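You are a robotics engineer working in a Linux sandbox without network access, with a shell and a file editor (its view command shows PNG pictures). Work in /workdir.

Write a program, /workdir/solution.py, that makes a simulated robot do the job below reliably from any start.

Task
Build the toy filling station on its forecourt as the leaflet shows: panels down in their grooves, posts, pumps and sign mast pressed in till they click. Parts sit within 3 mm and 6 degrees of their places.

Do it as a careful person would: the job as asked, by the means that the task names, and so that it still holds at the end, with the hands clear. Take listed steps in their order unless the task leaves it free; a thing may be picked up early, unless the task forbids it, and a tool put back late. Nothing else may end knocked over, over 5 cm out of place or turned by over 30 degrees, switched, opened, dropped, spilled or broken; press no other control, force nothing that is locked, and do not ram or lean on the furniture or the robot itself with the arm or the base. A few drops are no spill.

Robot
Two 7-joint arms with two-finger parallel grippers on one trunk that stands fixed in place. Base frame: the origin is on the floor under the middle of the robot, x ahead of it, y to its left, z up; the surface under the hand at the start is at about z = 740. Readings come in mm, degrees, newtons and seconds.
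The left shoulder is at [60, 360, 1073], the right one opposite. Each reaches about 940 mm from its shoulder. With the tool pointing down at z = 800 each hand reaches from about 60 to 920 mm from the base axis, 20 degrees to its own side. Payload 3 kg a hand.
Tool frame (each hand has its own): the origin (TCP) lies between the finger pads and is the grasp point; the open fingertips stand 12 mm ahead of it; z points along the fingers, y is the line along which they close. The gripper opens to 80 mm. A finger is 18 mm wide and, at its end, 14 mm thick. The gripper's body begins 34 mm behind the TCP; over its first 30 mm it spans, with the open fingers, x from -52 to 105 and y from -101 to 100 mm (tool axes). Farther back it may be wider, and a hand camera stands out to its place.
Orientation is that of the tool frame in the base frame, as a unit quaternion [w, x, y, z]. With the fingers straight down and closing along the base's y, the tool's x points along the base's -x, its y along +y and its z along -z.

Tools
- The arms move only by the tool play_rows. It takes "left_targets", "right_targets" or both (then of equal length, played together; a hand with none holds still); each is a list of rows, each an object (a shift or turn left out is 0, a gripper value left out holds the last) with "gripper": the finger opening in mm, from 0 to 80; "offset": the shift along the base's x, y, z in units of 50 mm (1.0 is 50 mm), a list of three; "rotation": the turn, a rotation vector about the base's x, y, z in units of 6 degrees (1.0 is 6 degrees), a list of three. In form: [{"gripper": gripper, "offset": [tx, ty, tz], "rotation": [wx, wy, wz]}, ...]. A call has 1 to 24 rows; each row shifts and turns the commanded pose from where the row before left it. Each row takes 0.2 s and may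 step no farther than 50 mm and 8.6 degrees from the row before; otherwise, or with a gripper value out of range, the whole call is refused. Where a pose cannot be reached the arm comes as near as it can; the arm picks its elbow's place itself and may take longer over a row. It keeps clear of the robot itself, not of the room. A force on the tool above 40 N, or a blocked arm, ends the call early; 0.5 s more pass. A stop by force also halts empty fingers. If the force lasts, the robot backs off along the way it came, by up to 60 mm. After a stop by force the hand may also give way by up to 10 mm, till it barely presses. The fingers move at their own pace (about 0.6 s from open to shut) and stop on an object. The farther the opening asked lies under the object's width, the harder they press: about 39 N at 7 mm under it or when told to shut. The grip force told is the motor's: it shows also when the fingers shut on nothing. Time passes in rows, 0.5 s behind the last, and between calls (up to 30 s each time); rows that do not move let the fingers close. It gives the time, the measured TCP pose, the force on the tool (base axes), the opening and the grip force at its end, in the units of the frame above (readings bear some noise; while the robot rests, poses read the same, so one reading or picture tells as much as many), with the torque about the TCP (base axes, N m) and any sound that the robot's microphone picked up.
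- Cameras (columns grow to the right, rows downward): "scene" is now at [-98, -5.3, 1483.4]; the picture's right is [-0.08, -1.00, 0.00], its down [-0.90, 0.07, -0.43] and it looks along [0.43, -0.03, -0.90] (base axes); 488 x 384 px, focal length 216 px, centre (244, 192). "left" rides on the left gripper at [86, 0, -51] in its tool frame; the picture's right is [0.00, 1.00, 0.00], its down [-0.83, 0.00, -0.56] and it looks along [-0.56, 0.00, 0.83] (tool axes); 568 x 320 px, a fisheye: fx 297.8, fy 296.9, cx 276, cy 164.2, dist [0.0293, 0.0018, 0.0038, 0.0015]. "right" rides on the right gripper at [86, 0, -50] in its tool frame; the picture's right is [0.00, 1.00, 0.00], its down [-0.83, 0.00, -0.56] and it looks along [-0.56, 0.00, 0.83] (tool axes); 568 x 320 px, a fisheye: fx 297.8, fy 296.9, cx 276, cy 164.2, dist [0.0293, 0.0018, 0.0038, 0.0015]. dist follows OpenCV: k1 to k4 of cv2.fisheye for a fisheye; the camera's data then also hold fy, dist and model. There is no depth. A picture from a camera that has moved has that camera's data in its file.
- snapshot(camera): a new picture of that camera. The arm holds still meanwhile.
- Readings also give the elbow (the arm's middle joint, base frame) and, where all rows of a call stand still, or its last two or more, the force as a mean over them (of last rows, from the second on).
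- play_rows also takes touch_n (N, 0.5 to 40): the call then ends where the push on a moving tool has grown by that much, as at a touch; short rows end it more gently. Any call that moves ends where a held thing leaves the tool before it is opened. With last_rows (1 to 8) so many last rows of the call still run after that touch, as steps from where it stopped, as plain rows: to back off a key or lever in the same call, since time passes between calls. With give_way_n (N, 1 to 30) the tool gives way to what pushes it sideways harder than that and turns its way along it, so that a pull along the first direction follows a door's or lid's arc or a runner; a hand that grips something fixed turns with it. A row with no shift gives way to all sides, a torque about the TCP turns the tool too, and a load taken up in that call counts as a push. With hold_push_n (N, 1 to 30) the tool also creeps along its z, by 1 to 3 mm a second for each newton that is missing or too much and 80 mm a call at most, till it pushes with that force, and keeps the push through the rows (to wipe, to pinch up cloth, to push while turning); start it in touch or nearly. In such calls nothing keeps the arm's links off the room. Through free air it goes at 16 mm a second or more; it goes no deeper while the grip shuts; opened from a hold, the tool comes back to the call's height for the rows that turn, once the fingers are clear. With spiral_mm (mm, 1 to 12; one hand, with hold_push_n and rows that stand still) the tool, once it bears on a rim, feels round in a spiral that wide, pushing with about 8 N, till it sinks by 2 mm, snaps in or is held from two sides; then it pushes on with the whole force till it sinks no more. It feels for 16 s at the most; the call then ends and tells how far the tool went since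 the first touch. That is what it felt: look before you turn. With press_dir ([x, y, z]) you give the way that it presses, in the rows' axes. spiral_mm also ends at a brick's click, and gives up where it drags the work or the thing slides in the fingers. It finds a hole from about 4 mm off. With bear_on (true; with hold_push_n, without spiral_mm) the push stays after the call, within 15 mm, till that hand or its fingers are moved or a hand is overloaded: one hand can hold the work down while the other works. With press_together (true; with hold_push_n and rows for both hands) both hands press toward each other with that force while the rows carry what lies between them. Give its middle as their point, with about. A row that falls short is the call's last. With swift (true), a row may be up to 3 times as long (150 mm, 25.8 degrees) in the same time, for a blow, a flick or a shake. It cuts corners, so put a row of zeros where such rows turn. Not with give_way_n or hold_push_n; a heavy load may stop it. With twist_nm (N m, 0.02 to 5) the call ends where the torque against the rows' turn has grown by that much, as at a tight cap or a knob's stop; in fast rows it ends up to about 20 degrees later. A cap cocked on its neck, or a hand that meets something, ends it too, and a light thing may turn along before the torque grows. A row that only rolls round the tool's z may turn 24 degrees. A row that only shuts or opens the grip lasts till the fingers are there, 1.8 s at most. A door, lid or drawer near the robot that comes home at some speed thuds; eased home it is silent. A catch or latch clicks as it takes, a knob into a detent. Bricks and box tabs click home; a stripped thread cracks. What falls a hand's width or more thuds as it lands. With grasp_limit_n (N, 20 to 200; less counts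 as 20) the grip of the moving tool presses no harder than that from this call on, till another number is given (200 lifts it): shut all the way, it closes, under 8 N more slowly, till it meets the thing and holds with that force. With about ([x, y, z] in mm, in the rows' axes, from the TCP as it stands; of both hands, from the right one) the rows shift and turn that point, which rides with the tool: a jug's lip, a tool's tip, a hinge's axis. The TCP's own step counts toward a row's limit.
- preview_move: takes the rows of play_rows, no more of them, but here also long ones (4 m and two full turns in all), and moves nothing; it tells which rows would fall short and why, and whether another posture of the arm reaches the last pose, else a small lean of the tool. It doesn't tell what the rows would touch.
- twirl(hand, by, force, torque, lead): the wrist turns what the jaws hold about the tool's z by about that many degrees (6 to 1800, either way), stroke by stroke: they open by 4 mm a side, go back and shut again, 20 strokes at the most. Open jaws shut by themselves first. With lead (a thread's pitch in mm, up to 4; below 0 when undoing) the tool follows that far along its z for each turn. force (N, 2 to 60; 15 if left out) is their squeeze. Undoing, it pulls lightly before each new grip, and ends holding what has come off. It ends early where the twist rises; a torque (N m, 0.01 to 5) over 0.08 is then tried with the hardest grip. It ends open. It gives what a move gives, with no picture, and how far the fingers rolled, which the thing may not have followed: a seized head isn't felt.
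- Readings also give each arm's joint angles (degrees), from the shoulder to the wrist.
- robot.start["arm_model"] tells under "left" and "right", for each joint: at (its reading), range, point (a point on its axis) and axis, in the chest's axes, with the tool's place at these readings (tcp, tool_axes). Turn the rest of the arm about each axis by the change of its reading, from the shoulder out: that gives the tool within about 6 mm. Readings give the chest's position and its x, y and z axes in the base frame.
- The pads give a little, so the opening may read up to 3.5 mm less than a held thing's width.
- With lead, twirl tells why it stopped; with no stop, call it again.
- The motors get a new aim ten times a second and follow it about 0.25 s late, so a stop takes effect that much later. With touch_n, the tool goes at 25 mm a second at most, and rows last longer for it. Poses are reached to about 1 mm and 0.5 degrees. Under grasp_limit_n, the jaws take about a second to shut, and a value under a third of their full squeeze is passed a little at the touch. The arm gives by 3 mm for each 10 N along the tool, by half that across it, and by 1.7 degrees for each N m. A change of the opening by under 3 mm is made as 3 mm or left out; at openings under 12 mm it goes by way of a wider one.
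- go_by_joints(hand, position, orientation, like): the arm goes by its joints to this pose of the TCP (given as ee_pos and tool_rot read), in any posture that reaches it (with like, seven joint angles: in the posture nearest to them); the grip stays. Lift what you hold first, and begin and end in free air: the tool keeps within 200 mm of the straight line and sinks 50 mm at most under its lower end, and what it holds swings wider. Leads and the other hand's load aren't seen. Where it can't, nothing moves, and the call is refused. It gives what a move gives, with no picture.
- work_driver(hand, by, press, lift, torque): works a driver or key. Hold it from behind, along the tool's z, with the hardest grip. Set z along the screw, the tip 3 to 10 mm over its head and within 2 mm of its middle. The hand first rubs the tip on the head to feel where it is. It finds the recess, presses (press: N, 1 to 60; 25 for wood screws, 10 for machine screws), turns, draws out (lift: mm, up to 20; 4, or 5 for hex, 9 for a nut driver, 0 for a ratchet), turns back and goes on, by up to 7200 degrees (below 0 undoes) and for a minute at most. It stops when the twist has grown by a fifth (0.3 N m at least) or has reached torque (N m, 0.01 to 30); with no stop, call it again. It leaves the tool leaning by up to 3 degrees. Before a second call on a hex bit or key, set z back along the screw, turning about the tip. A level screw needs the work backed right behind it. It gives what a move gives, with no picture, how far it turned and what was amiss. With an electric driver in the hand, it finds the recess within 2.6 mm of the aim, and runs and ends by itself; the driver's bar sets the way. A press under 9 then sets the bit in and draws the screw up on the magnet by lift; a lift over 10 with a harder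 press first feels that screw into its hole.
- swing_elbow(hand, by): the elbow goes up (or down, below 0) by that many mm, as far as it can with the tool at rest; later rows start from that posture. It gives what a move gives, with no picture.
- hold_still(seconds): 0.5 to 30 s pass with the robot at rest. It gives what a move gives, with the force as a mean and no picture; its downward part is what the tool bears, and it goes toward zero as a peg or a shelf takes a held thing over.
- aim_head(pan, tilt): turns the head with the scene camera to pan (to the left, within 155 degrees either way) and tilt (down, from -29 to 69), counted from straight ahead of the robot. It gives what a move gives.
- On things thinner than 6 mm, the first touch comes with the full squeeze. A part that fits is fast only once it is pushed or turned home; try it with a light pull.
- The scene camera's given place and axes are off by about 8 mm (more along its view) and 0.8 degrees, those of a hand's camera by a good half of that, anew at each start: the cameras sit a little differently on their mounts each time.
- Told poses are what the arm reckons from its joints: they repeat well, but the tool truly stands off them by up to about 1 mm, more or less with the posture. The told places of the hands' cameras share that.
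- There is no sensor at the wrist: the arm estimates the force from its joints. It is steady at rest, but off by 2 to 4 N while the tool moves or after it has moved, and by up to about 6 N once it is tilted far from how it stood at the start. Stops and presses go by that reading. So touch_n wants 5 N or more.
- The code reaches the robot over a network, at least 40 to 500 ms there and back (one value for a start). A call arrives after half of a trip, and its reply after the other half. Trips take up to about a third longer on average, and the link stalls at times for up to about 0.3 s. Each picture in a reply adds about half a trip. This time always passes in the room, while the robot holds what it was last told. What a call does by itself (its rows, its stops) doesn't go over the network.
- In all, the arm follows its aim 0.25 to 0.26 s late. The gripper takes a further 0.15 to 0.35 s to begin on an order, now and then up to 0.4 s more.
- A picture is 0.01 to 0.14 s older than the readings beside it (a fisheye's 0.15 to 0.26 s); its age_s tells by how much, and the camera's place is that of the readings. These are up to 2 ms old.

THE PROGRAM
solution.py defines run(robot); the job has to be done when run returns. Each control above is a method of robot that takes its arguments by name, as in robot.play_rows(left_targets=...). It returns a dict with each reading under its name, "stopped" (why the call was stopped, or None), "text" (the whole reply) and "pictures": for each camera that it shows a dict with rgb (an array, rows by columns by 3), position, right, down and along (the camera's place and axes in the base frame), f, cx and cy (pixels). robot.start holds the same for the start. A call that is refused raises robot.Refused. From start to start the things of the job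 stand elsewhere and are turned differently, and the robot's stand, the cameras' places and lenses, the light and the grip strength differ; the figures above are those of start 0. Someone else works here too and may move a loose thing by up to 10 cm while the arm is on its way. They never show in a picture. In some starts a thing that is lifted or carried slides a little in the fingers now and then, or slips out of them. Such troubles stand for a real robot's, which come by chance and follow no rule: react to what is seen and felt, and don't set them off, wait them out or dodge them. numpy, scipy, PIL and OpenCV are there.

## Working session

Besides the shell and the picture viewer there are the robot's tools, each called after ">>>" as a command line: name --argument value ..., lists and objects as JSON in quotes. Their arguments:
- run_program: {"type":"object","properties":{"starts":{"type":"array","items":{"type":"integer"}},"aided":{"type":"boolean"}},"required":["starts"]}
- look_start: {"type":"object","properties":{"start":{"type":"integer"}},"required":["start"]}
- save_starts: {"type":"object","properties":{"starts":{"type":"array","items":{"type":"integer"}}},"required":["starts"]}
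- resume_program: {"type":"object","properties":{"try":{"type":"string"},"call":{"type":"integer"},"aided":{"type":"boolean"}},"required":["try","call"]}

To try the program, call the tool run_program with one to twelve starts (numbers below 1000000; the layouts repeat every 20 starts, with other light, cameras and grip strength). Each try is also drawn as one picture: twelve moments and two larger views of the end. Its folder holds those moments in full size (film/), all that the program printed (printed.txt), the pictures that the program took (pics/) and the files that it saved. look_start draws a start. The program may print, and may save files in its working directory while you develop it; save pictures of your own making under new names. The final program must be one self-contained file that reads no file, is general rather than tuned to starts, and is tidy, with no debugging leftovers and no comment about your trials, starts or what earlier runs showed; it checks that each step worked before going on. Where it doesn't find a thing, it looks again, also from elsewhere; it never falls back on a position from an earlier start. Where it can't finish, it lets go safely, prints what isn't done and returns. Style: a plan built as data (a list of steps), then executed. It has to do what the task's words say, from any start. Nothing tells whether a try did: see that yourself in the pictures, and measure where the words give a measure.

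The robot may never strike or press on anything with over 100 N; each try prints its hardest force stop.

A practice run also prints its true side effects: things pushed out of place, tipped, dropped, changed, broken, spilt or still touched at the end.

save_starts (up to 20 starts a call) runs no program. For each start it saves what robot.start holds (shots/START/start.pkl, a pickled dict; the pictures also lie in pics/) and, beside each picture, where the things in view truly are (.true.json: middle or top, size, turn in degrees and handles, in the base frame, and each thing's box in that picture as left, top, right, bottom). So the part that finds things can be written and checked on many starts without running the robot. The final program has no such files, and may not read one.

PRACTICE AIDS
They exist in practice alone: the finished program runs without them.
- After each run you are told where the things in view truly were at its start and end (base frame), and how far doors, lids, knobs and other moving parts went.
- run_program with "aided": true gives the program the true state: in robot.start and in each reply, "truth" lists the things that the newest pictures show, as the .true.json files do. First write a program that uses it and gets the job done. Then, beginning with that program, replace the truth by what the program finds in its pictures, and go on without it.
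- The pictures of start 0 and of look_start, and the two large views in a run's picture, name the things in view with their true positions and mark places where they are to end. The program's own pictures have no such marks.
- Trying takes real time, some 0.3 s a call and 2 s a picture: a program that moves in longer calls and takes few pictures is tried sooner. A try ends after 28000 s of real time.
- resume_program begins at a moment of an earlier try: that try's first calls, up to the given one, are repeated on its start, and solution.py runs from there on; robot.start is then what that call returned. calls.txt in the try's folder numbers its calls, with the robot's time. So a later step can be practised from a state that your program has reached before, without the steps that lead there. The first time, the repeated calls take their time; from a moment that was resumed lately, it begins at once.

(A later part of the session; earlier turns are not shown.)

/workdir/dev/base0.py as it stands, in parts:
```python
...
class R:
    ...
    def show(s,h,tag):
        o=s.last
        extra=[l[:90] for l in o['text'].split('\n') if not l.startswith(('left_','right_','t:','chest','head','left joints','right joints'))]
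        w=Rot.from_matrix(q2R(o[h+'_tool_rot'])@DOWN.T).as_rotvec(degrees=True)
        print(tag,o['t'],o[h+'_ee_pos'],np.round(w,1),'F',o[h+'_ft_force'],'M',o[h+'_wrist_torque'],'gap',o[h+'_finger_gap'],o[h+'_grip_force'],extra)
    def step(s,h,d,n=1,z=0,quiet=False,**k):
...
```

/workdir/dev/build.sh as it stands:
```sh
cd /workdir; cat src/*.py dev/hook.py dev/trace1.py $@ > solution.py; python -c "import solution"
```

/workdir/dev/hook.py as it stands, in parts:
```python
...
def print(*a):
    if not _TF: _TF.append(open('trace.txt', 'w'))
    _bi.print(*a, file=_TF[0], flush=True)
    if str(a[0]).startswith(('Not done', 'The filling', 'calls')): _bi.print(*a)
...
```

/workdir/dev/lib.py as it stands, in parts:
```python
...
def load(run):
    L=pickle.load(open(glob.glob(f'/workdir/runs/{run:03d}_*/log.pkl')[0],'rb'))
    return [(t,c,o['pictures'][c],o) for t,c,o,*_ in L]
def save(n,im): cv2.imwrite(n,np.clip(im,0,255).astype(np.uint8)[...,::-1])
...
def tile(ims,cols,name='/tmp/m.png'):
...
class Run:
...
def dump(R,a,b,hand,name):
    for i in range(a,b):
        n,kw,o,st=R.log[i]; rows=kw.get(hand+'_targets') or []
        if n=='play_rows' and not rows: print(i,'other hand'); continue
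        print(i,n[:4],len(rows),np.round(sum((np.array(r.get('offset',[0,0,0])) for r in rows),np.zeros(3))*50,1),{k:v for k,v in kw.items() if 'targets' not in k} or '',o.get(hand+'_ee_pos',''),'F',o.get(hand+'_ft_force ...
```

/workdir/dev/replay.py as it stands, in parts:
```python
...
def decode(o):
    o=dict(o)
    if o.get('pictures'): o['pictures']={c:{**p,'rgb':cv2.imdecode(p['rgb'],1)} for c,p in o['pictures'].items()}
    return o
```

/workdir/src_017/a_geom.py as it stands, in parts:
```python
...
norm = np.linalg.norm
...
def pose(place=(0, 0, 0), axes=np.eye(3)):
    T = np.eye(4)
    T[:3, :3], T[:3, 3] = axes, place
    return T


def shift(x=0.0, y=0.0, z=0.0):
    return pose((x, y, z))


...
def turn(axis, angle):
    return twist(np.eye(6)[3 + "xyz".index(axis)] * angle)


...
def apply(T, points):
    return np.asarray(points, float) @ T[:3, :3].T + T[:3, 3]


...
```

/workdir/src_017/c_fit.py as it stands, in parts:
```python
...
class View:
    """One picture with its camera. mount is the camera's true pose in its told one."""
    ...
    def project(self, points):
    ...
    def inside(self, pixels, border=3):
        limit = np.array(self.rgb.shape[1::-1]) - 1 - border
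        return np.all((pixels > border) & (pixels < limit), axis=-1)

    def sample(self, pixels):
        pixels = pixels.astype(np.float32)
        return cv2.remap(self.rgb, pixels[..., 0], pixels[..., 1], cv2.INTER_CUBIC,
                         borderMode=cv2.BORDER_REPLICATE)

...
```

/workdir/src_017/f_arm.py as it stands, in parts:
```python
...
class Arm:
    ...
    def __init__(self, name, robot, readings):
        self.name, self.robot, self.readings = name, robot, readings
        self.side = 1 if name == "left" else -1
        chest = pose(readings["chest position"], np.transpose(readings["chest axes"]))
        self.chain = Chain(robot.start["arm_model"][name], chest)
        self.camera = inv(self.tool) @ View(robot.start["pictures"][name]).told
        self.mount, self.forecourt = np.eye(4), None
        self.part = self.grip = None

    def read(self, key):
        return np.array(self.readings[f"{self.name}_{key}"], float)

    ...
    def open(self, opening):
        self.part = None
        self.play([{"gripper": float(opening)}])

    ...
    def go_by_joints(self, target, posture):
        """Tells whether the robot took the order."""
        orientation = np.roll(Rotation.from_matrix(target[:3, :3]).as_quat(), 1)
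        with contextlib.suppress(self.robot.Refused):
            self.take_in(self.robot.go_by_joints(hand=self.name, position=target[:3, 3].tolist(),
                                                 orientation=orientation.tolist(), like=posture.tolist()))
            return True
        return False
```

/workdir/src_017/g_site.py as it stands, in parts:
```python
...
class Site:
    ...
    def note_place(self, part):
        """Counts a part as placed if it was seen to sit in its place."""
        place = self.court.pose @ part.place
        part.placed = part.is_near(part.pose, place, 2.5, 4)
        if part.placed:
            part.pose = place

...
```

```bash
cd /workdir && sed -n 30,80p dev/lib.py; cat dev/events.py | head -30
```

```text
def p6(T): return np.round(np.r_[T[:3,3],rotvec(T)],2)
def line_report(views,body,others=(),reach=2):
    acc={}
    for v in views:
        e=find_edges(v,body,[body,*others],reach)
        if not e: continue
        P=apply(body.pose,e['point']); pix=v.project(P)
        sl=np.stack([((v.project(apply(body.pose,e['point']+0.1*d))-pix)*e['across']).sum(1)/.1 for d in np.eye(3)],1)
        for l,f,o,s,c in zip(e['line'],e['found'],e['offset'],sl,e['colour']):
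            if f: acc.setdefault(l,[]).append((o,*s,c!='crease'))
    return {l:np.array(a) for l,a in acc.items()}
np.set_printoptions(suppress=True,linewidth=160)
NOM=pose((86,0,-50.5),np.array([[0,-.828,-.5607],[1,0,0],[0,-.5607,.828]]))
def mkview(p,mount=np.eye(4),gap=80):
    v=View(p,mount); v.screens=[Body(fingers_shape(gap),v.told@inv(NOM))]; return v
M0={'right':twist(np.array([-1.59,-1.11,-1.53,0.71,0.62,0.06])),'left':twist(np.array([-1.13,-1.96,6.18,-0.07,-0.11,0.15]))}
def report(views,body,others=(),reach=2):
    rep=line_report(views,body,others,reach); seen=set(body.shape.line)
    for l in sorted(rep):
        a=rep[l]; ln=body.shape.lines[l]
        if len(a)<4: continue
        if ln[4]<0:
            A=np.c_[a[:,1:4]@ln[2],a[:,1:4]@ln[3]]
        else: A=np.c_[a[:,1:4]@ln[2],a[:,1:4]@ln[3]]
        x=np.linalg.solve(A.T@A+0.03*len(a)*np.eye(2),A.T@a[:,0])
        print(' ',ln[5][:4],np.round((ln[0]+ln[1])/2,1),np.round(ln[2],1),'%.2f'%x[0],np.round(ln[3],1),'%.2f'%x[1],'px %.2f sd %.2f n %d'%(a[:,0].mean(),(a[:,0]-A@x).std(),len(a)))
def dimfit(build,par,groups,oth=(),iters=5,sig=1.5):
    """groups: list of (body, views)"""
    names=list(par); x=np.array([par[n] for n in names],float); x0=x.copy()
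    for it in range(iters):
        reach=4 if it<2 else 2
        rows=[];res=[];wts=[]
        for gi,(b,vs,arg) in enumerate(groups):
            b.shape=build(arg,**dict(zip(names,x)))
            fit(vs,[b],[Freedom([b],[2,2,2,2,2,2])],(reach,),oth)
            pert=[Body(build(arg,**dict(zip(names,x+0.002*d))),b.pose) for d in np.eye(len(x))]
            for v in vs:
                e=find_edges(v,b,[b,*oth],reach)
                if not e: continue
                P=apply(b.pose,e['point']); pix=v.project(P); J=np.zeros((len(P),len(x)+6*len(groups)))
                for k,pb in enumerate(pert):
                    q=visible_edges(v,pb,[pb,*oth])['point']
                    dd=norm(q[None]-e['point'][:,None],axis=2); q=q[dd.argmin(1)]
                    J[:,k]=np.where(dd.min(1)<0.01,((v.project(apply(b.pose,q))-pix)*e['across']).sum(1)/0.002,0)
                sl=np.stack([((v.project(P+0.1*d)-pix)*e['across']).sum(1)/.1 for d in np.eye(3)],1)
                J[:,len(x)+6*gi:len(x)+6*gi+6]=Freedom([b],[1]*6).effect(b,P,sl)
                rows.append(J);res.append(e['offset']);wts.append(e['weight']/(1+(e['offset']/(reach*.5))**2)/.3**2)
        J=np.vstack(rows);r=np.concatenate(res);w=np.concatenate(wts)
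        H=J.T@(J*w[:,None])+np.eye(J.shape[1])/sig**2; g=J.T@(r*w); g[:len(x)]-=(x-x0)/sig**2
        d=np.linalg.solve(H,g); x+=d[:len(x)]
    print({n:(round(float(a),2),round(float(s),2)) for n,a,s in zip(names,x,np.sqrt(np.diag(inv(H))))},'rms',np.sqrt((w*r*r).sum()/w.sum()).round(2),[np.round(b.middle,2) for b,_,_ in groups],[np.round(b.pose[:3,3],2) for b,_,_ in groups])
"""Slides, drops and moved things, from the logged truth."""
exec(open('/workdir/dev/lib.py').read())
KEY=dict(zip([p.name for p in leaflet()],['post']*4+['wall','window','door','roof','mast','red toy','green toy','ramp']))
def events(run):
    R=Run(run); names=list(KEY); held={}; seen={}; tools={}; ever=set()
    for i,(n,kw,o,st) in enumerate(R.log):
        for h in('left','right'):
            if h+'_ee_pos' in o: tools[h]=pose(o[h+'_ee_pos'],Rotation.from_quat(np.roll(o[h+'_tool_rot'],-1)).as_matrix())
        T=o.get('truth') or []; now=set()
        for h in('left','right'):
            k=st and st['arms'][h]['part']
            if k is None: held.pop(h,None); continue
            c=[t for t in T if KEY[names[k]] in t['name']]
            if not c: continue
            t=min(c,key=lambda t:norm(t['centre']-tools[h][:3,3])); now.add(t['name']); ever.add(t['name'])
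            q=apply(inv(tools[h]),t['centre'])
            if h in held and norm(q-held[h][0])>3: print(f"  {run} [{i}] {names[k]} in {h}: shifted {np.round(q-held[h][0],1)} tilt {held[h][1]['tilt']}->{t['tilt']} from {held[h][1]['centre']} to {t['centre']} gap {o.get(h+'_finger_gap')} {o.get('heard') or ''} {(o.get('stopped') or '')[:60]}")
            held[h]=(q,t)
        for t in T:
            if 'post' in t['name'] or not any(k in t['name'] for k in [*KEY.values(),'forecourt']): continue
            if t['name'] in seen and t['name'] not in now and not seen[t['name']][1] and norm(np.subtract(t['centre'],seen[t['name']][0]['centre']))>5:
                print(f"  {run} [{seen[t['name']][2]}-{i}] {t['name']} moved {seen[t['name']][0]['centre']} yaw {seen[t['name']][0].get('yaw')} -> {t['centre']} yaw {t.get('yaw')} tilt {t.get('tilt')}")
            seen[t['name']]=(t,t['name'] in now,i)
        for nm in list(seen):
            if any(st and st['arms'][h]['part'] is not None and KEY[names[st['arms'][h]['part']]] in nm for h in('left','right')): seen[nm]=(seen[nm][0],True,seen[nm][2])
for d in sorted(glob.glob(f'/workdir/runs/{sys.argv[1]}*')): events(os.path.basename(d))
```

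```bash
cd /workdir && cat > dev/calls.py <<'EOF'
import sys; A=sys.argv[1:]
exec(open('/workdir/dev/lib.py').read())
R=Run(A[0]); h=A[3] if len(A)>3 else 'left'; key=A[4] if len(A)>4 else None
for i in range(int(A[1]),int(A[2])+1):
    n,kw,o,st=R.log[i]; rows=kw.get(h+'_targets')
    d=np.sum([r.get('offset',[0,0,0]) for r in rows],0)*50 if rows else ''
    T=[t for t in o.get('truth') or [] if key and key in t['name']]
    if T and h+'_ee_pos' in o: T=min(T,key=lambda t:norm(np.subtract(t['centre'],o[h+'_ee_pos']))); T=(T['centre'],T.get('tilt'))
    print(i,n[:9],len(rows or []),np.round(d,1) if rows else '',[r['gripper'] for r in rows or [] if 'gripper' in r],{k:v for k,v in kw.items() if 'targets' not in k and k not in('position','orientation','like')} or '',o.get(h+'_ee_pos'),o.get(h+'_ft_force'),o.get(h+'_finger_gap'),o.get(h+'_grip_force'),o.get('heard') or '',T or '')
EOF
python dev/calls.py 017_start54 139 160 left post; python dev/events.py 017 | cut -c1-230 | head -40
```

```text
139 snapshot 0  [] {'camera': 'left'} None None None None  [{'name': 'grooved post', 'centre': [631.0, 142.0, 796.0], 'size': [16.0, 16.0, 87.0], 'yaw': -90.0, 'tilt': 0, 'foot_top_z': [752.0, 839.0]}, {'name': 'grooved post', 'centre': [631.0, 70.0, 796.0], 'size': [16.0, 16.0, 87.0], 'yaw': -90.0, 'tilt': 0, 'foot_top_z': [752.0, 839.0]}, {'name': 'grooved post', 'centre': [460.0, 335.0, 792.0], 'size': [16.0, 16.0, 87.0], 'yaw': -90.0, 'tilt': 0, 'foot_top_z': [749.0, 836.0]}, {'name': 'grooved post', 'centre': [460.0, 390.0, 792.0], 'size': [16.0, 16.0, 87.0], 'yaw': -90.0, 'tilt': 0, 'foot_top_z': [749.0, 836.0]}]
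140 play_rows 4 [ -6.2   0.2 -29.6] [30.0]  [464.1, 335.8, 843.1] [2.1, 0.2, 0.6] 29.8 0.0  ([460.0, 335.0, 792.0], 0)
141 play_rows 6 [ -4.4  -0.6 -24.8] [] {'touch_n': 12} [459.6, 335.3, 818.9] [1.7, -2.0, 0.8] 29.8 0.1  ([460.0, 335.0, 792.0], 0)
142 play_rows 1 [0 0 0] [0.0]  [459.6, 335.3, 818.9] [1.7, -1.8, 0.6] 15.8 31.3  ([460.0, 335.0, 793.0], 0)
143 play_rows 1 [0 0 0] []  [459.6, 335.3, 818.9] [1.7, -2.0, 0.5] 15.8 30.7  ([460.0, 335.0, 793.0], 0)
144 play_rows 5 [ 0.  0. 20.] []  [459.5, 335.4, 838.5] [1.2, -1.8, -2.0] 15.8 30.9  ([460.0, 336.0, 812.0], 0)
145 play_rows 3 [ 0.  0. 40.] []  [459.7, 335.0, 878.2] [-0.1, -0.3, -0.3] 0.0 23.5  ([460.0, 335.0, 792.0], 0)
146 play_rows 8 [29.4 10.3 60.1] []  [489.1, 344.9, 937.9] [2.7, -2.2, -2.0] 0.0 24.3  ([460.0, 335.0, 792.0], 0)
147 play_rows 3 [-0.   0.4  0.4] [80.0]  [488.9, 345.6, 938.7] [3.3, -1.7, -0.9] 80.0 0.1  ([460.0, 335.0, 792.0], 0)
148 snapshot 0  [] {'camera': 'left'} None None None None  [{'name': 'grooved post', 'centre': [631.0, 142.0, 796.0], 'size': [16.0, 16.0, 87.0], 'yaw': -90.0, 'tilt': 0, 'foot_top_z': [752.0, 839.0]}, {'name': 'grooved post', 'centre': [631.0, 70.0, 796.0], 'size': [16.0, 16.0, 87.0], 'yaw': -90.0, 'tilt': 0, 'foot_top_z': [752.0, 839.0]}, {'name': 'grooved post', 'centre': [460.0, 335.0, 792.0], 'size': [16.0, 16.0, 87.0], 'yaw': -89.0, 'tilt': 0, 'foot_top_z': [749.0, 836.0]}, {'name': 'grooved post', 'centre': [460.0, 390.0, 792.0], 'size': [16.0, 16.0, 87.0], 'yaw': -90.0, 'tilt': 0, 'foot_top_z': [749.0, 836.0]}]
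149 play_rows 20 [-34.1  46.   -7.3] []  [454.8, 392.3, 931.3] [0.3, -2.6, 1.2] 80.0 0.0  ([460.0, 390.0, 792.0], 0)
150 play_rows 3 [ 0.  -0.7  0.1] [80.0]  [455.0, 391.7, 931.2] [0.5, -1.9, 1.4] 80.0 0.0  ([460.0, 390.0, 792.0], 0)
151 snapshot 0  [] {'camera': 'left'} None None None None  [{'name': 'grooved post', 'centre': [631.0, 142.0, 796.0], 'size': [16.0, 16.0, 87.0], 'yaw': -90.0, 'tilt': 0, 'foot_top_z': [752.0, 839.0]}, {'name': 'grooved post', 'centre': [631.0, 70.0, 796.0], 'size': [16.0, 16.0, 87.0], 'yaw': -90.0, 'tilt': 0, 'foot_top_z': [752.0, 839.0]}, {'name': 'grooved post', 'centre': [460.0, 335.0, 792.0], 'size': [16.0, 16.0, 87.0], 'yaw': -89.0, 'tilt': 0, 'foot_top_z': [749.0, 836.0]}, {'name': 'grooved post', 'centre': [460.0, 390.0, 792.0], 'size': [16.0, 16.0, 87.0], 'yaw': -90.0, 'tilt': 0, 'foot_top_z': [749.0, 836.0]}]
152 play_rows 17 [ 13.6 -56.1 -41.6] []  [468.1, 335.9, 890.0] [1.6, -0.2, 1.1] 80.0 0.0  ([460.0, 335.0, 792.0], 0)
153 play_rows 3 [  0.5  -0.3 -17.8] [30.0]  [468.8, 335.3, 872.6] [3.4, -0.9, -0.9] 30.1 0.0  ([460.0, 335.0, 792.0], 0)
154 snapshot 0  [] {'camera': 'left'} None None None None  [{'name': 'grooved post', 'centre': [631.0, 142.0, 796.0], 'size': [16.0, 16.0, 87.0], 'yaw': -90.0, 'tilt': 0, 'foot_top_z': [752.0, 839.0]}, {'name': 'grooved post', 'centre': [631.0, 70.0, 796.0], 'size': [16.0, 16.0, 87.0], 'yaw': -90.0, 'tilt': 0, 'foot_top_z': [752.0, 839.0]}, {'name': 'grooved post', 'centre': [460.0, 335.0, 792.0], 'size': [16.0, 16.0, 87.0], 'yaw': -89.0, 'tilt': 0, 'foot_top_z': [749.0, 836.0]}, {'name': 'grooved post', 'centre': [460.0, 390.0, 792.0], 'size': [16.0, 16.0, 87.0], 'yaw': -90.0, 'tilt': 0, 'foot_top_z': [749.0, 836.0]}]
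155 play_rows 4 [ -5.4   0.2 -30.1] [30.0]  [463.2, 335.3, 842.1] [1.0, -1.3, -0.7] 30.1 0.1  ([460.0, 335.0, 792.0], 0)
156 play_rows 5 [ -4.1   0.2 -24.2] [] {'touch_n': 12} [459.7, 335.0, 818.6] [1.9, -1.2, 0.3] 30.1 0.1  ([460.0, 335.0, 792.0], 0)
157 play_rows 1 [0 0 0] [0.0]  [459.6, 335.0, 818.7] [1.8, -1.3, 0.4] 15.8 31.1  ([460.0, 335.0, 793.0], 0)
158 play_rows 1 [0 0 0] []  [459.6, 335.1, 818.7] [2.1, -1.4, 0.4] 15.8 31.0  ([460.0, 335.0, 793.0], 0)
159 play_rows 5 [ 0.  0. 20.] []  [459.8, 335.0, 837.6] [2.1, -0.5, -0.9] 15.8 30.6  ([460.0, 335.0, 812.0], 0)
160 play_rows 3 [ 0.  0. 40.] []  [459.1, 334.7, 878.2] [1.9, -1.6, -0.2] 0.0 23.1  ([460.0, 335.0, 793.0], 1)
  017_start36 [451] green pump in right: shifted [ 7.3 -3.7 59.4] tilt 90->90 from [639.0, -204.0, 778.0] to [636.0, -211.0, 758.0] gap 0.0  stopped in row 3 (right hand): the held thing left the tool;
  017_start37 [393-394] red toy fuel pump moved [292.0, 0.0, 758.0] yaw 119.0 -> [313.0, -22.0, 758.0] yaw 118.0 tilt 90
  017_start38 [573-574] black toy ramp moved [456.0, -170.0, 758.0] yaw 30.0 -> [475.0, -120.0, 758.0] yaw 29.0 tilt 0
  017_start44 [283] red door in left: shifted [-31.1  -3.2 125.1] tilt 0->4 from [501.0, 201.0, 842.0] to [498.0, 192.0, 782.0] gap 0.0  stopped in row 3 (left hand): the held thing left the tool; 
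  017_start54 [145] post 3 in left: shifted [-9.8 -0.5 58.9] tilt 0->0 from [460.0, 336.0, 812.0] to [460.0, 335.0, 792.0] gap 0.0  stopped in row 3 (left hand): the held thing left the tool; 
  017_start54 [160] post 3 in left: shifted [11.   0.1 58.6] tilt 0->1 from [460.0, 335.0, 812.0] to [460.0, 335.0, 793.0] gap 0.0  stopped in row 3 (left hand): the held thing left the tool; 
  017_start54 [211] post 4 in left: shifted [-15.9  36.3 130.8] tilt 0->13 from [460.0, 391.0, 853.0] to [514.0, 257.0, 791.0] gap 0.0 thud stopped in row 10 (left hand): the held thing left the tool;
```

```bash
cd /workdir && ls; ls dev | tr '\n' ' '; ls runs | cut -c1-3 | uniq -c | tr '\n' ' '; cat > dev/leaf.py <<'EOF'
exec(open('/workdir/dev/lib.py').read())
import json
ims=[]
for n in range(20):
    st=pickle.load(open(f'/workdir/shots/{n}/start.pkl','rb'))
    T=[x for x in json.load(open(f'/workdir/shots/{n}/pics/000_scene.true.json'))['things'] if 'leaflet' in x['name']]
    print(n,[(t['centre'],t['size'],t['yaw'],t['tilt']) for t in T])
EOF
python dev/leaf.py
```

```text
dev
lay.py
pics
runs
shots
solution.py
src
src_015
src_017
start0
base0.py brief.py build.sh calls.py cam0.py drop.py drops.sh events.py hook.py lib.py mont.py pics.py replay.py resume.py show.sh t_land.py t_panel.py t_plan.py t_survey.py trace1.py x1.py       1 002       1 003       1 004       1 005       1 006       1 007       1 008       3 009       1 010       1 011       1 012       1 013       4 014      12 015       4 016      12 017 0 [([757.0, -16.0, 873.0], [420.0, 193.0, 265.0], -98.0, 0)]
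1 []
2 [([902.0, 71.0, 873.0], [420.0, 193.0, 265.0], -95.0, 0)]
3 [([799.0, 20.0, 873.0], [420.0, 193.0, 265.0], -89.0, 0)]
4 [([800.0, -83.0, 873.0], [420.0, 193.0, 265.0], -83.0, 0)]
5 [([827.0, 78.0, 873.0], [420.0, 193.0, 265.0], -104.0, 0)]
6 []
7 [([752.0, 35.0, 873.0], [420.0, 193.0, 265.0], -90.0, 0)]
8 [([885.0, 79.0, 873.0], [420.0, 193.0, 265.0], -87.0, 0)]
9 [([803.0, 81.0, 873.0], [420.0, 193.0, 265.0], -94.0, 0)]
10 [([910.0, 47.0, 873.0], [420.0, 193.0, 265.0], -85.0, 0)]
11 [([923.0, 36.0, 873.0], [420.0, 193.0, 265.0], -90.0, 0)]
12 []
13 [([768.0, 52.0, 873.0], [420.0, 193.0, 265.0], -94.0, 0)]
14 [([858.0, 53.0, 873.0], [420.0, 193.0, 265.0], -98.0, 0)]
15 [([896.0, -51.0, 873.0], [420.0, 193.0, 265.0], -85.0, 0)]
16 []
17 [([765.0, 112.0, 873.0], [420.0, 193.0, 265.0], -100.0, 0)]
18 [([770.0, 65.0, 873.0], [420.0, 193.0, 265.0], -100.0, 0)]
19 [([833.0, -28.0, 873.0], [420.0, 193.0, 265.0], -92.0, 0)]
```

```bash
cd /workdir && sed -n 80,130p dev/lib.py | cut -c1-200
```

```text
    print({n:(round(float(a),2),round(float(s),2)) for n,a,s in zip(names,x,np.sqrt(np.diag(inv(H))))},'rms',np.sqrt((w*r*r).sum()/w.sum()).round(2),[np.round(b.middle,2) for b,_,_ in groups],[np.roun
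def lying(c,yaw,zc,side=False):  # yaw: direction of part's top
    return shift(*c)@turn('z',yaw-90)@turn('x',-90)@(turn('z',90) if side else np.eye(4))@shift(z=-zc)
def wire(view,body,im,sc,col=(255,0,255)):
    for c,pl in zip(body.shape.pieces,body.shape.planes):
        on=np.abs(c@pl[:,:3].T+pl[:,3])<0.01
        for i,j in itertools.combinations(range(len(pl)),2):
            e=c[on[:,i]&on[:,j]]
            if len(e)==2:
                p=view.project(apply(body.pose,np.linspace(e[0],e[1],8)))
                if np.abs(p).max()<3000: cv2.polylines(im,[np.round(((p+.5)*sc-.5)*16).astype(np.int32)],False,col,1,cv2.LINE_AA,4)
def big(view,sc): return cv2.resize(view.rgb,None,fx=sc,fy=sc,interpolation=cv2.INTER_CUBIC).clip(0,255).astype(np.uint8)

import sys; sys.path.insert(0,'/workdir/dev'); import replay as RP
class Fake:
    def __init__(s,st): s.start=st
_h=open('/workdir/dev/hook.py').read(); exec(_h[_h.index('def _restore'):_h.index('class _Log')])
class Run:
    def __init__(s,run):
        s.d,s.log=RP.calls(run); s.snaps=[i for i,c in enumerate(s.log) if c[0]=='snapshot']
    def site(s,n,after=True):
        m=n
        while after and m+1<len(s.log) and s.log[m][0]=='snapshot': m+=1
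        site=Site(Fake(RP.decode(s.log[0][2])),leaflet()); _restore(site,s.log[m][3])
        k=max(i for i in range(n+1) if 'left_ee_pos' in s.log[i][2]); site.left.readings.update(s.log[k][2])
        if s.log[n][0]!='snapshot': return site
        arm=site.left if s.log[n][1]['camera']=='left' else site.right
        view=s.view(site,n); view.screens+=site.other(arm).bodies(site.other(arm).tool)[:2]
        return site,arm,view
    def view(s,site,n):
        arm=site.left if s.log[n][1]['camera']=='left' else site.right
        site.robot.snapshot=lambda camera: RP.decode(s.log[n][2])
        return arm.look()
    def show(s,n,which=None,sc=2,pad=25,after=True):
        site,arm,view=s.site(n,after); al=site.things()+[a.part for a in site.arms if a.part]
        B=[site.parts[i] for i in which] if which is not None else [b for b in al if b is not site.holders]
        im=overlay(view,B,[b for b in al if b not in B],sc=sc,pad=pad,crop=which is not None); cv2.putText(im,str(n),(2,14),0,.5,(255,255,0),1); return im
def tr(o,name): return [(t['centre'],t['yaw'],t['tilt']) for t in (o.get('truth') or []) if name in t['name']]
def dump(R,a,b,hand,name):
    for i in range(a,b):
        n,kw,o,st=R.log[i]; rows=kw.get(hand+'_targets') or []
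        if n=='play_rows' and not rows: print(i,'other hand'); continue
        print(i,n[:4],len(rows),np.round(sum((np.array(r.get('offset',[0,0,0])) for r in rows),np.zeros(3))*50,1),{k:v for k,v in kw.items() if 'targets' not in k} or '',o.get(hand+'_ee_pos',''),'F',o
```

```bash
cd /workdir && cat > dev/leaf.py <<'EOF'
exec(open('/workdir/dev/lib.py').read())
ims={}
for d in sorted(glob.glob('/workdir/runs/017_*'))+sorted(glob.glob('/workdir/runs/015_*')):
    lay_=int(d.split('start')[1])%20
    if lay_ in ims: continue
    R=Run(os.path.basename(d)); L=None
    for c in R.log:
        for t in c[2].get('truth') or []:
            if 'leaflet' in t['name']: L=t
        if L: break
    F=shift(*L['centre'])@turn('z',L['yaw'])@shift(y=-30)@turn('x',66)
    u,v=np.meshgrid(np.arange(-210,211,1.3),np.arange(170,-150,-1.3)); P=apply(F,np.dstack([u,v,0*u]))
    best=(0,None)
    for i in R.snaps[:45]:
        cam=R.log[i][1]['camera']
        if cam=='scene': continue
        p=R.log[i][2]['pictures'][cam]; vw=View({**p,'rgb':np.zeros((320,568,3),np.uint8)}); px=vw.project(P[::20,::20]); ins=vw.inside(px)&(px[...,1]>20)
        s=ins[4:].mean()**3/norm(vw.pose[:3,3]-F[:3,3])
        if s>best[0]: best=(s,i)
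    cam=R.log[best[1]][1]['camera']; vw=View(RP.decode(R.log[best[1]][2])['pictures'][cam]); im=vw.sample(vw.project(P)).clip(0,255).astype(np.uint8)
    cv2.putText(im,str(lay_),(2,14),0,.5,(255,0,255),2); ims[lay_]=im
tile([ims[k] for k in sorted(ims)],5)
EOF
python dev/leaf.py
```

```text
(1004, 1640, 3)
```

View /tmp/m.png

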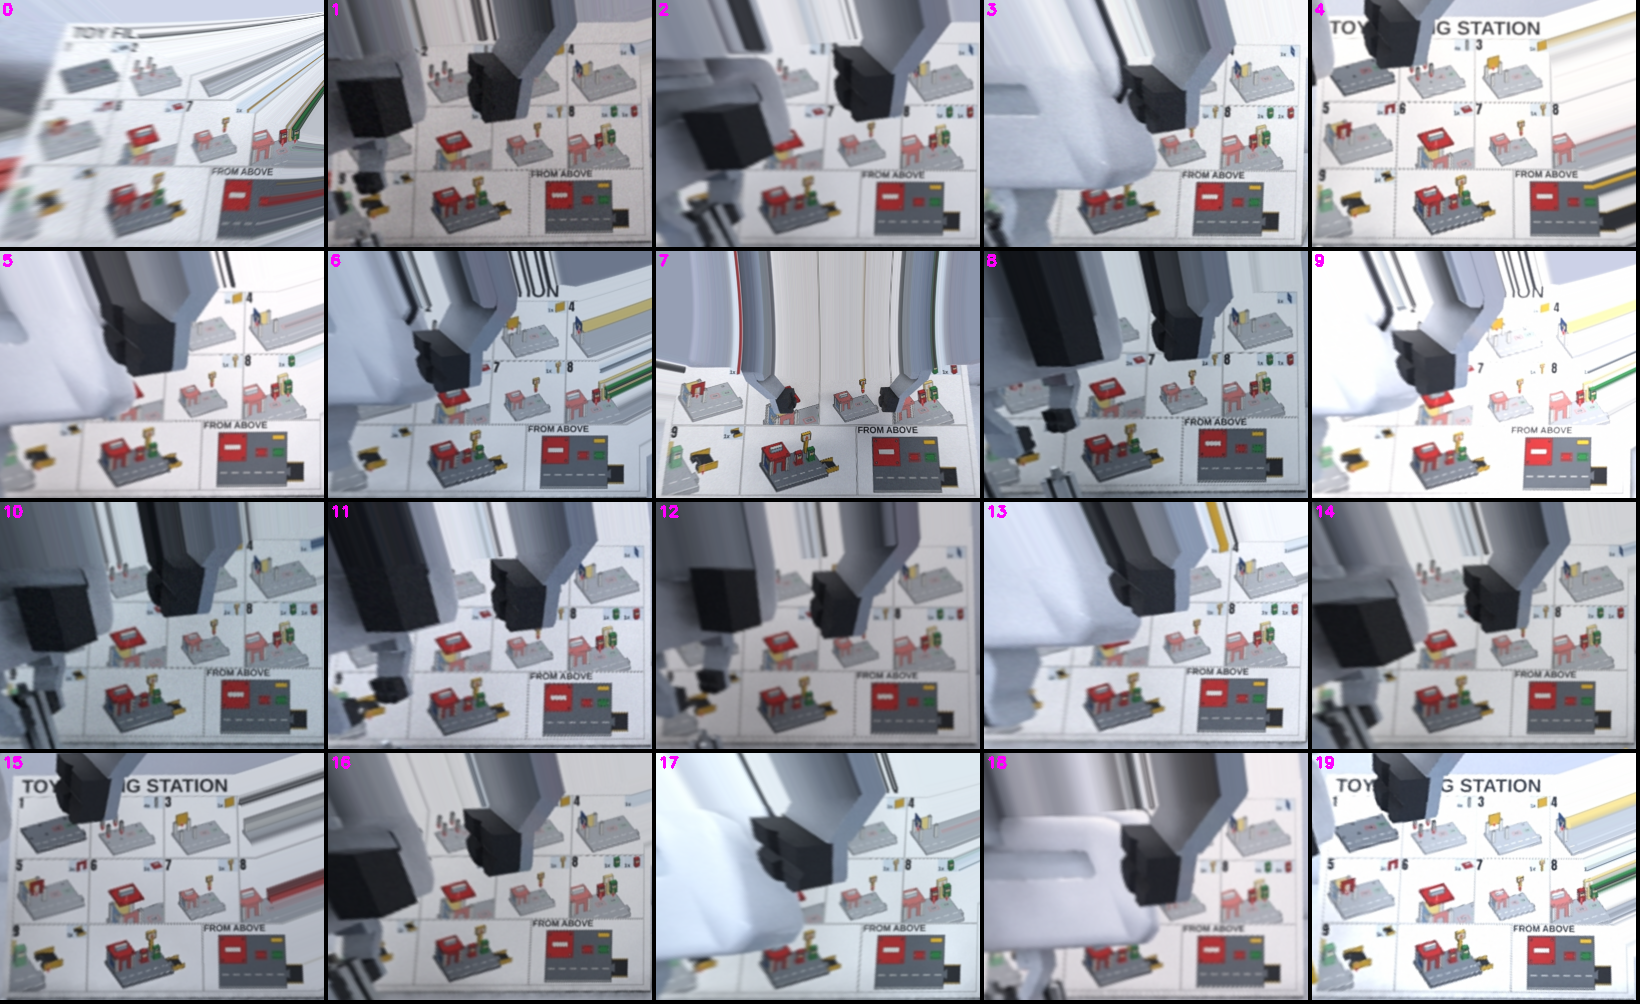

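```bash
cd /workdir && sed -i 's/part.placed = part.is_near(part.pose, place, 2.5, 4)/part.placed = part.is_near(part.pose, place, 3, 4)/' src/g_site.py && sh dev/build.sh dev/drop.py && grep -c FORCED solution.py
```

```text
1
```

>>> run_program --starts '[105,106,107,108,109,111,112,115]' --aided true

```text
start 105: the program ran to its end; ended at 1423 s after 752 calls; force stops 1, the hardest at 40 N; side effects: none; picture: runs/018_start105/film.png
truly, at the start (base frame, mm): red door panel middle [500.0, 250.0, 782.0], turned -90.0 degrees; blue window panel middle [500.0, 350.0, 782.0], turned -90.0 degrees; yellow wall panel middle [585.0, 250.0, 782.0], turned -90.0 degrees; red shop roof middle [638.0, -340.0, 762.0], turned -68.0 degrees; black toy ramp middle [512.0, -269.0, 758.0], turned 173.0 degrees; grooved post middle [410.0, 225.0, 792.0], turned -90.0 degrees; grooved post middle [410.0, 280.0, 792.0], turned -90.0 degrees; grooved post middle [410.0, 335.0, 792.0], turned -90.0 degrees; grooved post middle [410.0, 390.0, 792.0], turned -90.0 degrees; red toy fuel pump middle [330.0, 55.0, 758.0], turned -39.0 degrees; green toy fuel pump middle [550.0, -128.0, 758.0], turned 68.0 degrees; yellow sign mast middle [430.0, -282.0, 755.0], turned 167.0 degrees; toy forecourt middle [505.0, 34.0, 755.0], turned -90.0 degrees; filling station kit board middle [490.0, 20.0, 752.0], turned -90.0 degrees; filling station leaflet middle [827.0, 78.0, 873.0], turned -104.0 degrees
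truly, at the end (base frame, mm): red door panel middle [509.0, 106.0, 796.0], turned -90.0 degrees; blue window panel middle [546.0, 142.0, 797.0], turned 0.0 degrees; yellow wall panel middle [581.0, 106.0, 796.0], turned -90.0 degrees; red shop roof middle [545.0, 105.0, 846.0], turned 90.0 degrees; black toy ramp middle [464.0, -104.0, 758.0], turned -90.0 degrees; grooved post middle [581.0, 142.0, 796.0], turned 90.0 degrees; grooved post middle [581.0, 70.0, 796.0], turned -90.0 degrees; grooved post middle [509.0, 142.0, 796.0], turned -90.0 degrees; grooved post middle [509.0, 70.0, 796.0], turned -90.0 degrees; red toy fuel pump middle [527.0, 10.0, 784.0], turned 90.0 degrees; green toy fuel pump middle [527.0, -46.0, 784.0], turned -90.0 degrees; yellow sign mast middle [577.0, -46.0, 805.0], turned -90.0 degrees; blue plug middle [537.0, 712.0, 746.0], turned -90.0 degrees; blue lead middle [421.0, 735.0, 742.0]; red t-shirt middle [783.0, 501.0, 772.0], its own corners (two of the hem, then the upper outer ends) [[704.0, 496.0, 741.0], [776.0, 506.0, 741.0], [832.0, 403.0, 741.0], [728.0, 578.0, 741.0]], the middle of its top edge [866.0, 479.0, 745.0], 20% lying open; blue plug middle [537.0, 758.0, 746.0], turned -90.0 degrees
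The filling station is built.
calls 752 cpu 257 wall 1679

start 106: the program ran to its end; ended at 1318 s after 653 calls; force stops 0; side effects: none; picture: runs/018_start106/film.png
truly, at the start (base frame, mm): red door panel middle [500.0, 150.0, 782.0], turned -90.0 degrees; blue window panel middle [500.0, 250.0, 782.0], turned -90.0 degrees; yellow wall panel middle [585.0, 150.0, 782.0], turned -90.0 degrees; red shop roof middle [618.0, -455.0, 762.0], turned -116.0 degrees; black toy ramp middle [365.0, -79.0, 758.0], turned 97.0 degrees; grooved post middle [410.0, 125.0, 792.0], turned -90.0 degrees; grooved post middle [410.0, 180.0, 792.0], turned -90.0 degrees; grooved post middle [410.0, 235.0, 792.0], turned -90.0 degrees; grooved post middle [410.0, 290.0, 792.0], turned -90.0 degrees; red toy fuel pump middle [493.0, -367.0, 758.0], turned 127.0 degrees; green toy fuel pump middle [380.0, -204.0, 758.0], turned 77.0 degrees; yellow sign mast middle [327.0, -160.0, 757.0], turned -93.0 degrees; toy forecourt middle [505.0, -66.0, 755.0], turned -90.0 degrees; filling station kit board middle [490.0, -80.0, 752.0], turned -90.0 degrees; filling station leaflet middle [794.0, -70.0, 873.0], turned -89.0 degrees
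truly, at the end (base frame, mm): red door panel middle [510.0, 6.0, 796.0], turned 90.0 degrees; blue window panel middle [546.0, 42.0, 796.0], turned 1.0 degrees; yellow wall panel middle [582.0, 6.0, 796.0], turned -90.0 degrees; red shop roof middle [545.0, 6.0, 846.0], turned -90.0 degrees; black toy ramp middle [464.0, -203.0, 758.0], turned -90.0 degrees; grooved post middle [582.0, 42.0, 796.0], turned -90.0 degrees; grooved post middle [582.0, -30.0, 796.0], turned -90.0 degrees; grooved post middle [510.0, 42.0, 796.0], turned -90.0 degrees; grooved post middle [510.0, -30.0, 796.0], turned -90.0 degrees; red toy fuel pump middle [528.0, -90.0, 784.0], turned 90.0 degrees; green toy fuel pump middle [528.0, -146.0, 784.0], turned -90.0 degrees; yellow sign mast middle [578.0, -146.0, 805.0], turned 90.0 degrees; blue lead middle [420.0, 635.0, 742.0]; red t-shirt middle [783.0, 402.0, 772.0], its own corners (two of the hem, then the upper outer ends) [[704.0, 397.0, 741.0], [776.0, 406.0, 741.0], [832.0, 303.0, 741.0], [728.0, 478.0, 741.0]], the middle of its top edge [866.0, 380.0, 745.0], 20% lying open
The filling station is built.
calls 653 cpu 201 wall 1488

start 107: the program ran to its end; ended at 1046 s after 616 calls; force stops 0; side effects: none; picture: runs/018_start107/film.png
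truly, at the start (base frame, mm): red door panel middle [450.0, 300.0, 782.0], turned -90.0 degrees; blue window panel middle [450.0, 400.0, 782.0], turned -90.0 degrees; yellow wall panel middle [535.0, 300.0, 782.0], turned -90.0 degrees; red shop roof middle [615.0, -303.0, 762.0], turned 135.0 degrees; black toy ramp middle [344.0, -99.0, 758.0], turned -59.0 degrees; grooved post middle [360.0, 275.0, 792.0], turned -90.0 degrees; grooved post middle [360.0, 330.0, 792.0], turned -90.0 degrees; grooved post middle [360.0, 385.0, 792.0], turned -90.0 degrees; grooved post middle [360.0, 440.0, 792.0], turned -90.0 degrees; red toy fuel pump middle [316.0, 80.0, 758.0], turned -107.0 degrees; green toy fuel pump middle [505.0, -172.0, 758.0], turned -97.0 degrees; yellow sign mast middle [560.0, -74.0, 755.0], turned -117.0 degrees; filling station leaflet middle [752.0, 35.0, 873.0], turned -90.0 degrees; red t-shirt middle [733.0, 552.0, 772.0], its own corners (two of the hem, then the upper outer ends) [[654.0, 547.0, 741.0], [726.0, 556.0, 741.0], [782.0, 453.0, 741.0], [678.0, 628.0, 741.0]], the middle of its top edge [816.0, 530.0, 745.0], 20% lying open; toy forecourt middle [455.0, 84.0, 755.0], turned -90.0 degrees; filling station kit board middle [440.0, 70.0, 752.0], turned -90.0 degrees
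truly, at the end (base frame, mm): red door panel middle [459.0, 156.0, 796.0], turned -90.0 degrees; blue window panel middle [496.0, 192.0, 796.0], turned -180.0 degrees; yellow wall panel middle [532.0, 156.0, 796.0], turned -90.0 degrees; red shop roof middle [495.0, 156.0, 846.0], turned 90.0 degrees; black toy ramp middle [414.0, -53.0, 758.0], turned -90.0 degrees; grooved post middle [531.0, 192.0, 796.0], turned -90.0 degrees; grooved post middle [531.0, 120.0, 796.0], turned -90.0 degrees; grooved post middle [459.0, 192.0, 796.0], turned -180.0 degrees; grooved post middle [459.0, 120.0, 796.0], turned -90.0 degrees; red toy fuel pump middle [477.0, 60.0, 784.0], turned 90.0 degrees; green toy fuel pump middle [477.0, 4.0, 784.0], turned 90.0 degrees; yellow sign mast middle [527.0, 4.0, 805.0], turned -89.0 degrees; blue plug middle [487.0, 762.0, 746.0], turned -90.0 degrees; red t-shirt middle [733.0, 552.0, 772.0], its own corners (two of the hem, then the upper outer ends) [[654.0, 547.0, 741.0], [726.0, 556.0, 741.0], [782.0, 453.0, 741.0], [678.0, 628.0, 741.0]], the middle of its top edge [816.0, 530.0, 745.0], 20% lying open; blue lead middle [370.0, 785.0, 742.0]; blue plug middle [487.0, 808.0, 746.0], turned -90.0 degrees
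The filling station is built.
calls 616 cpu 178 wall 1264

start 108: the program ran to its end; ended at 1403 s after 692 calls; force stops 0; side effects: none; picture: runs/018_start108/film.png
truly, at the start (base frame, mm): red door panel middle [600.0, 250.0, 782.0], turned -90.0 degrees; blue window panel middle [600.0, 350.0, 782.0], turned -90.0 degrees; yellow wall panel middle [685.0, 250.0, 782.0], turned -90.0 degrees; red shop roof middle [440.0, -286.0, 762.0], turned 178.0 degrees; black toy ramp middle [563.0, -171.0, 758.0], turned -144.0 degrees; grooved post middle [510.0, 225.0, 792.0], turned -90.0 degrees; grooved post middle [510.0, 280.0, 792.0], turned -90.0 degrees; grooved post middle [510.0, 335.0, 792.0], turned -90.0 degrees; grooved post middle [510.0, 390.0, 792.0], turned -90.0 degrees; red toy fuel pump middle [421.0, 83.0, 758.0], turned 48.0 degrees; green toy fuel pump middle [489.0, -161.0, 758.0], turned -99.0 degrees; yellow sign mast middle [483.0, -59.0, 755.0], turned -27.0 degrees; toy forecourt middle [605.0, 34.0, 755.0], turned -90.0 degrees; filling station kit board middle [590.0, 20.0, 752.0], turned -90.0 degrees; filling station leaflet middle [885.0, 79.0, 873.0], turned -87.0 degrees
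truly, at the end (base frame, mm): red door panel middle [610.0, 106.0, 796.0], turned -90.0 degrees; blue window panel middle [645.0, 142.0, 796.0], turned 0.0 degrees; yellow wall panel middle [681.0, 106.0, 796.0], turned -90.0 degrees; red shop roof middle [646.0, 106.0, 846.0], turned 90.0 degrees; black toy ramp middle [564.0, -103.0, 758.0], turned -90.0 degrees; grooved post middle [682.0, 142.0, 795.0], turned -90.0 degrees; grooved post middle [682.0, 70.0, 795.0], turned -90.0 degrees; grooved post middle [610.0, 142.0, 796.0], turned -90.0 degrees; grooved post middle [610.0, 70.0, 796.0], turned -90.0 degrees; red toy fuel pump middle [628.0, 10.0, 784.0], turned 90.0 degrees; green toy fuel pump middle [628.0, -46.0, 784.0], turned -90.0 degrees; yellow sign mast middle [678.0, -46.0, 805.0], turned -90.0 degrees; blue lead middle [520.0, 735.0, 742.0]
The filling station is built.
calls 692 cpu 200 wall 1639

start 109: the program ran to its end; ended at 2675 s after 1086 calls; force stops 14, the hardest at 40 N; side effects: none; picture: runs/018_start109/film.png
truly, at the start (base frame, mm): red door panel middle [500.0, 300.0, 782.0], turned -90.0 degrees; blue window panel middle [500.0, 400.0, 782.0], turned -90.0 degrees; yellow wall panel middle [585.0, 300.0, 782.0], turned -90.0 degrees; red shop roof middle [457.0, -341.0, 762.0], turned -6.0 degrees; black toy ramp middle [497.0, -185.0, 758.0], turned -61.0 degrees; grooved post middle [410.0, 275.0, 792.0], turned -90.0 degrees; grooved post middle [410.0, 330.0, 792.0], turned -90.0 degrees; grooved post middle [410.0, 385.0, 792.0], turned -90.0 degrees; grooved post middle [410.0, 440.0, 792.0], turned -90.0 degrees; red toy fuel pump middle [323.0, 5.0, 758.0], turned 36.0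 degrees; green toy fuel pump middle [516.0, -100.0, 758.0], turned 69.0 degrees; yellow sign mast middle [574.0, -220.0, 755.0], turned -84.0 degrees; toy forecourt middle [505.0, 84.0, 755.0], turned -90.0 degrees; filling station kit board middle [490.0, 70.0, 752.0], turned -90.0 degrees; filling station leaflet middle [803.0, 81.0, 873.0], turned -93.0 degrees
truly, at the end (base frame, mm): red door panel middle [509.0, 156.0, 797.0], turned -90.0 degrees; blue window panel middle [546.0, 192.0, 797.0], turned 0.0 degrees; yellow wall panel middle [582.0, 156.0, 796.0], turned -90.0 degrees; red shop roof middle [545.0, 156.0, 846.0], turned -90.0 degrees; black toy ramp middle [463.0, -53.0, 758.0], turned -90.0 degrees; grooved post middle [581.0, 192.0, 796.0], turned -180.0 degrees; grooved post middle [581.0, 120.0, 796.0], turned -89.0 degrees; grooved post middle [509.0, 192.0, 796.0], turned -90.0 degrees; grooved post middle [509.0, 120.0, 796.0], turned -90.0 degrees; red toy fuel pump middle [527.0, 60.0, 784.0], turned 90.0 degrees; green toy fuel pump middle [527.0, 4.0, 784.0], turned -90.0 degrees; yellow sign mast middle [577.0, 4.0, 805.0], turned -90.0 degrees; blue plug middle [537.0, 762.0, 746.0], turned -90.0 degrees; blue lead middle [420.0, 785.0, 742.0]; blue plug middle [537.0, 808.0, 746.0], turned -90.0 degrees; red t-shirt middle [783.0, 552.0, 772.0], its own corners (two of the hem, then the upper outer ends) [[704.0, 547.0, 741.0], [776.0, 556.0, 741.0], [832.0, 453.0, 741.0], [728.0, 628.0, 741.0]], the middle of its top edge [866.0, 530.0, 745.0], 20% lying open
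The filling station is built.
calls 1086 cpu 986 wall 3461

start 111: the program ran to its end; ended at 1161 s after 658 calls; force stops 0; side effects: none; picture: runs/018_start111/film.png
truly, at the start (base frame, mm): red door panel middle [600.0, 200.0, 782.0], turned -90.0 degrees; blue window panel middle [600.0, 300.0, 782.0], turned -90.0 degrees; yellow wall panel middle [685.0, 200.0, 782.0], turned -90.0 degrees; red shop roof middle [552.0, -452.0, 762.0], turned -170.0 degrees; black toy ramp middle [633.0, -248.0, 758.0], turned 131.0 degrees; grooved post middle [510.0, 175.0, 792.0], turned -90.0 degrees; grooved post middle [510.0, 230.0, 792.0], turned -90.0 degrees; grooved post middle [510.0, 285.0, 792.0], turned -90.0 degrees; grooved post middle [510.0, 340.0, 792.0], turned -90.0 degrees; red toy fuel pump middle [437.0, -313.0, 758.0], turned 123.0 degrees; green toy fuel pump middle [452.0, -77.0, 758.0], turned 103.0 degrees; yellow sign mast middle [527.0, -275.0, 755.0], turned 130.0 degrees; filling station kit board middle [590.0, -30.0, 752.0], turned -90.0 degrees; toy forecourt middle [605.0, -16.0, 755.0], turned -90.0 degrees
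truly, at the end (base frame, mm): red door panel middle [609.0, 56.0, 796.0], turned -90.0 degrees; blue window panel middle [645.0, 92.0, 796.0], turned 0.0 degrees; yellow wall panel middle [681.0, 56.0, 796.0], turned -90.0 degrees; red shop roof middle [645.0, 56.0, 846.0], turned -90.0 degrees; black toy ramp middle [564.0, -153.0, 758.0], turned -90.0 degrees; grooved post middle [681.0, 92.0, 796.0], turned -90.0 degrees; grooved post middle [681.0, 20.0, 796.0], turned -90.0 degrees; grooved post middle [609.0, 92.0, 796.0], turned -90.0 degrees; grooved post middle [609.0, 20.0, 796.0], turned -90.0 degrees; red toy fuel pump middle [627.0, -40.0, 784.0], turned -90.0 degrees; green toy fuel pump middle [627.0, -96.0, 784.0], turned -90.0 degrees; yellow sign mast middle [677.0, -96.0, 805.0], turned -90.0 degrees; blue lead middle [520.0, 685.0, 742.0]
The filling station is built.
calls 658 cpu 194 wall 1406

start 112: the program ran to its end; ended at 1350 s after 706 calls; force stops 1, the hardest at 40 N; side effects: none; picture: runs/018_start112/film.png
truly, at the start (base frame, mm): red door panel middle [600.0, 250.0, 782.0], turned -90.0 degrees; blue window panel middle [600.0, 350.0, 782.0], turned -90.0 degrees; yellow wall panel middle [685.0, 250.0, 782.0], turned -90.0 degrees; red shop roof middle [585.0, -355.0, 762.0], turned 91.0 degrees; black toy ramp middle [438.0, 0.0, 758.0], turned -120.0 degrees; grooved post middle [510.0, 225.0, 792.0], turned -90.0 degrees; grooved post middle [510.0, 280.0, 792.0], turned -90.0 degrees; grooved post middle [510.0, 335.0, 792.0], turned -90.0 degrees; grooved post middle [510.0, 390.0, 792.0], turned -90.0 degrees; red toy fuel pump middle [458.0, -192.0, 758.0], turned -34.0 degrees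; green toy fuel pump middle [436.0, -130.0, 758.0], turned 110.0 degrees; yellow sign mast middle [517.0, -175.0, 755.0], turned 66.0 degrees; toy forecourt middle [605.0, 34.0, 755.0], turned -90.0 degrees; filling station kit board middle [590.0, 20.0, 752.0], turned -90.0 degrees
truly, at the end (base frame, mm): red door panel middle [609.0, 105.0, 797.0], turned -90.0 degrees; blue window panel middle [645.0, 142.0, 796.0], turned 0.0 degrees; yellow wall panel middle [682.0, 105.0, 797.0], turned -90.0 degrees; red shop roof middle [645.0, 106.0, 846.0], turned 90.0 degrees; black toy ramp middle [563.0, -103.0, 758.0], turned -90.0 degrees; grooved post middle [681.0, 142.0, 796.0], turned -89.0 degrees; grooved post middle [681.0, 70.0, 796.0], turned -90.0 degrees; grooved post middle [609.0, 142.0, 796.0], turned -90.0 degrees; grooved post middle [609.0, 70.0, 796.0], turned -89.0 degrees; red toy fuel pump middle [627.0, 10.0, 784.0], turned -90.0 degrees; green toy fuel pump middle [627.0, -46.0, 784.0], turned -89.0 degrees; yellow sign mast middle [677.0, -46.0, 805.0], turned 90.0 degrees; blue lead middle [520.0, 735.0, 742.0]
The filling station is built.
calls 706 cpu 238 wall 1634

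start 115: the program ran to its end; ended at 1439 s after 708 calls; force stops 0; side effects: none; picture: runs/018_start115/film.png
truly, at the start (base frame, mm): red door panel middle [600.0, 250.0, 782.0], turned -90.0 degrees; blue window panel middle [600.0, 350.0, 782.0], turned -90.0 degrees; yellow wall panel middle [685.0, 250.0, 782.0], turned -90.0 degrees; red shop roof middle [652.0, -404.0, 762.0], turned 40.0 degrees; black toy ramp middle [464.0, -34.0, 758.0], turned 23.0 degrees; grooved post middle [510.0, 225.0, 792.0], turned -90.0 degrees; grooved post middle [510.0, 280.0, 792.0], turned -90.0 degrees; grooved post middle [510.0, 335.0, 792.0], turned -90.0 degrees; grooved post middle [510.0, 390.0, 792.0], turned -90.0 degrees; red toy fuel pump middle [433.0, -276.0, 758.0], turned -11.0 degrees; green toy fuel pump middle [575.0, -186.0, 758.0], turned -16.0 degrees; yellow sign mast middle [644.0, -165.0, 755.0], turned 142.0 degrees; toy forecourt middle [605.0, 34.0, 755.0], turned -90.0 degrees; filling station kit board middle [590.0, 20.0, 752.0], turned -90.0 degrees; filling station leaflet middle [896.0, -50.0, 873.0], turned -85.0 degrees
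truly, at the end (base frame, mm): red door panel middle [611.0, 106.0, 796.0], turned -90.0 degrees; blue window panel middle [646.0, 142.0, 796.0], turned 0.0 degrees; yellow wall panel middle [683.0, 106.0, 796.0], turned -90.0 degrees; red shop roof middle [647.0, 106.0, 846.0], turned 90.0 degrees; black toy ramp middle [566.0, -103.0, 758.0], turned -90.0 degrees; grooved post middle [682.0, 142.0, 796.0], turned -90.0 degrees; grooved post middle [683.0, 70.0, 796.0], turned -89.0 degrees; grooved post middle [610.0, 142.0, 796.0], turned -90.0 degrees; grooved post middle [611.0, 70.0, 796.0], turned -89.0 degrees; red toy fuel pump middle [655.0, -218.0, 758.0], turned -180.0 degrees; green toy fuel pump middle [629.0, -46.0, 784.0], turned -90.0 degrees; yellow sign mast middle [679.0, -46.0, 805.0], turned 91.0 degrees; blue lead middle [520.0, 735.0, 742.0]
Not done: red pump
calls 708 cpu 353 wall 1724
```

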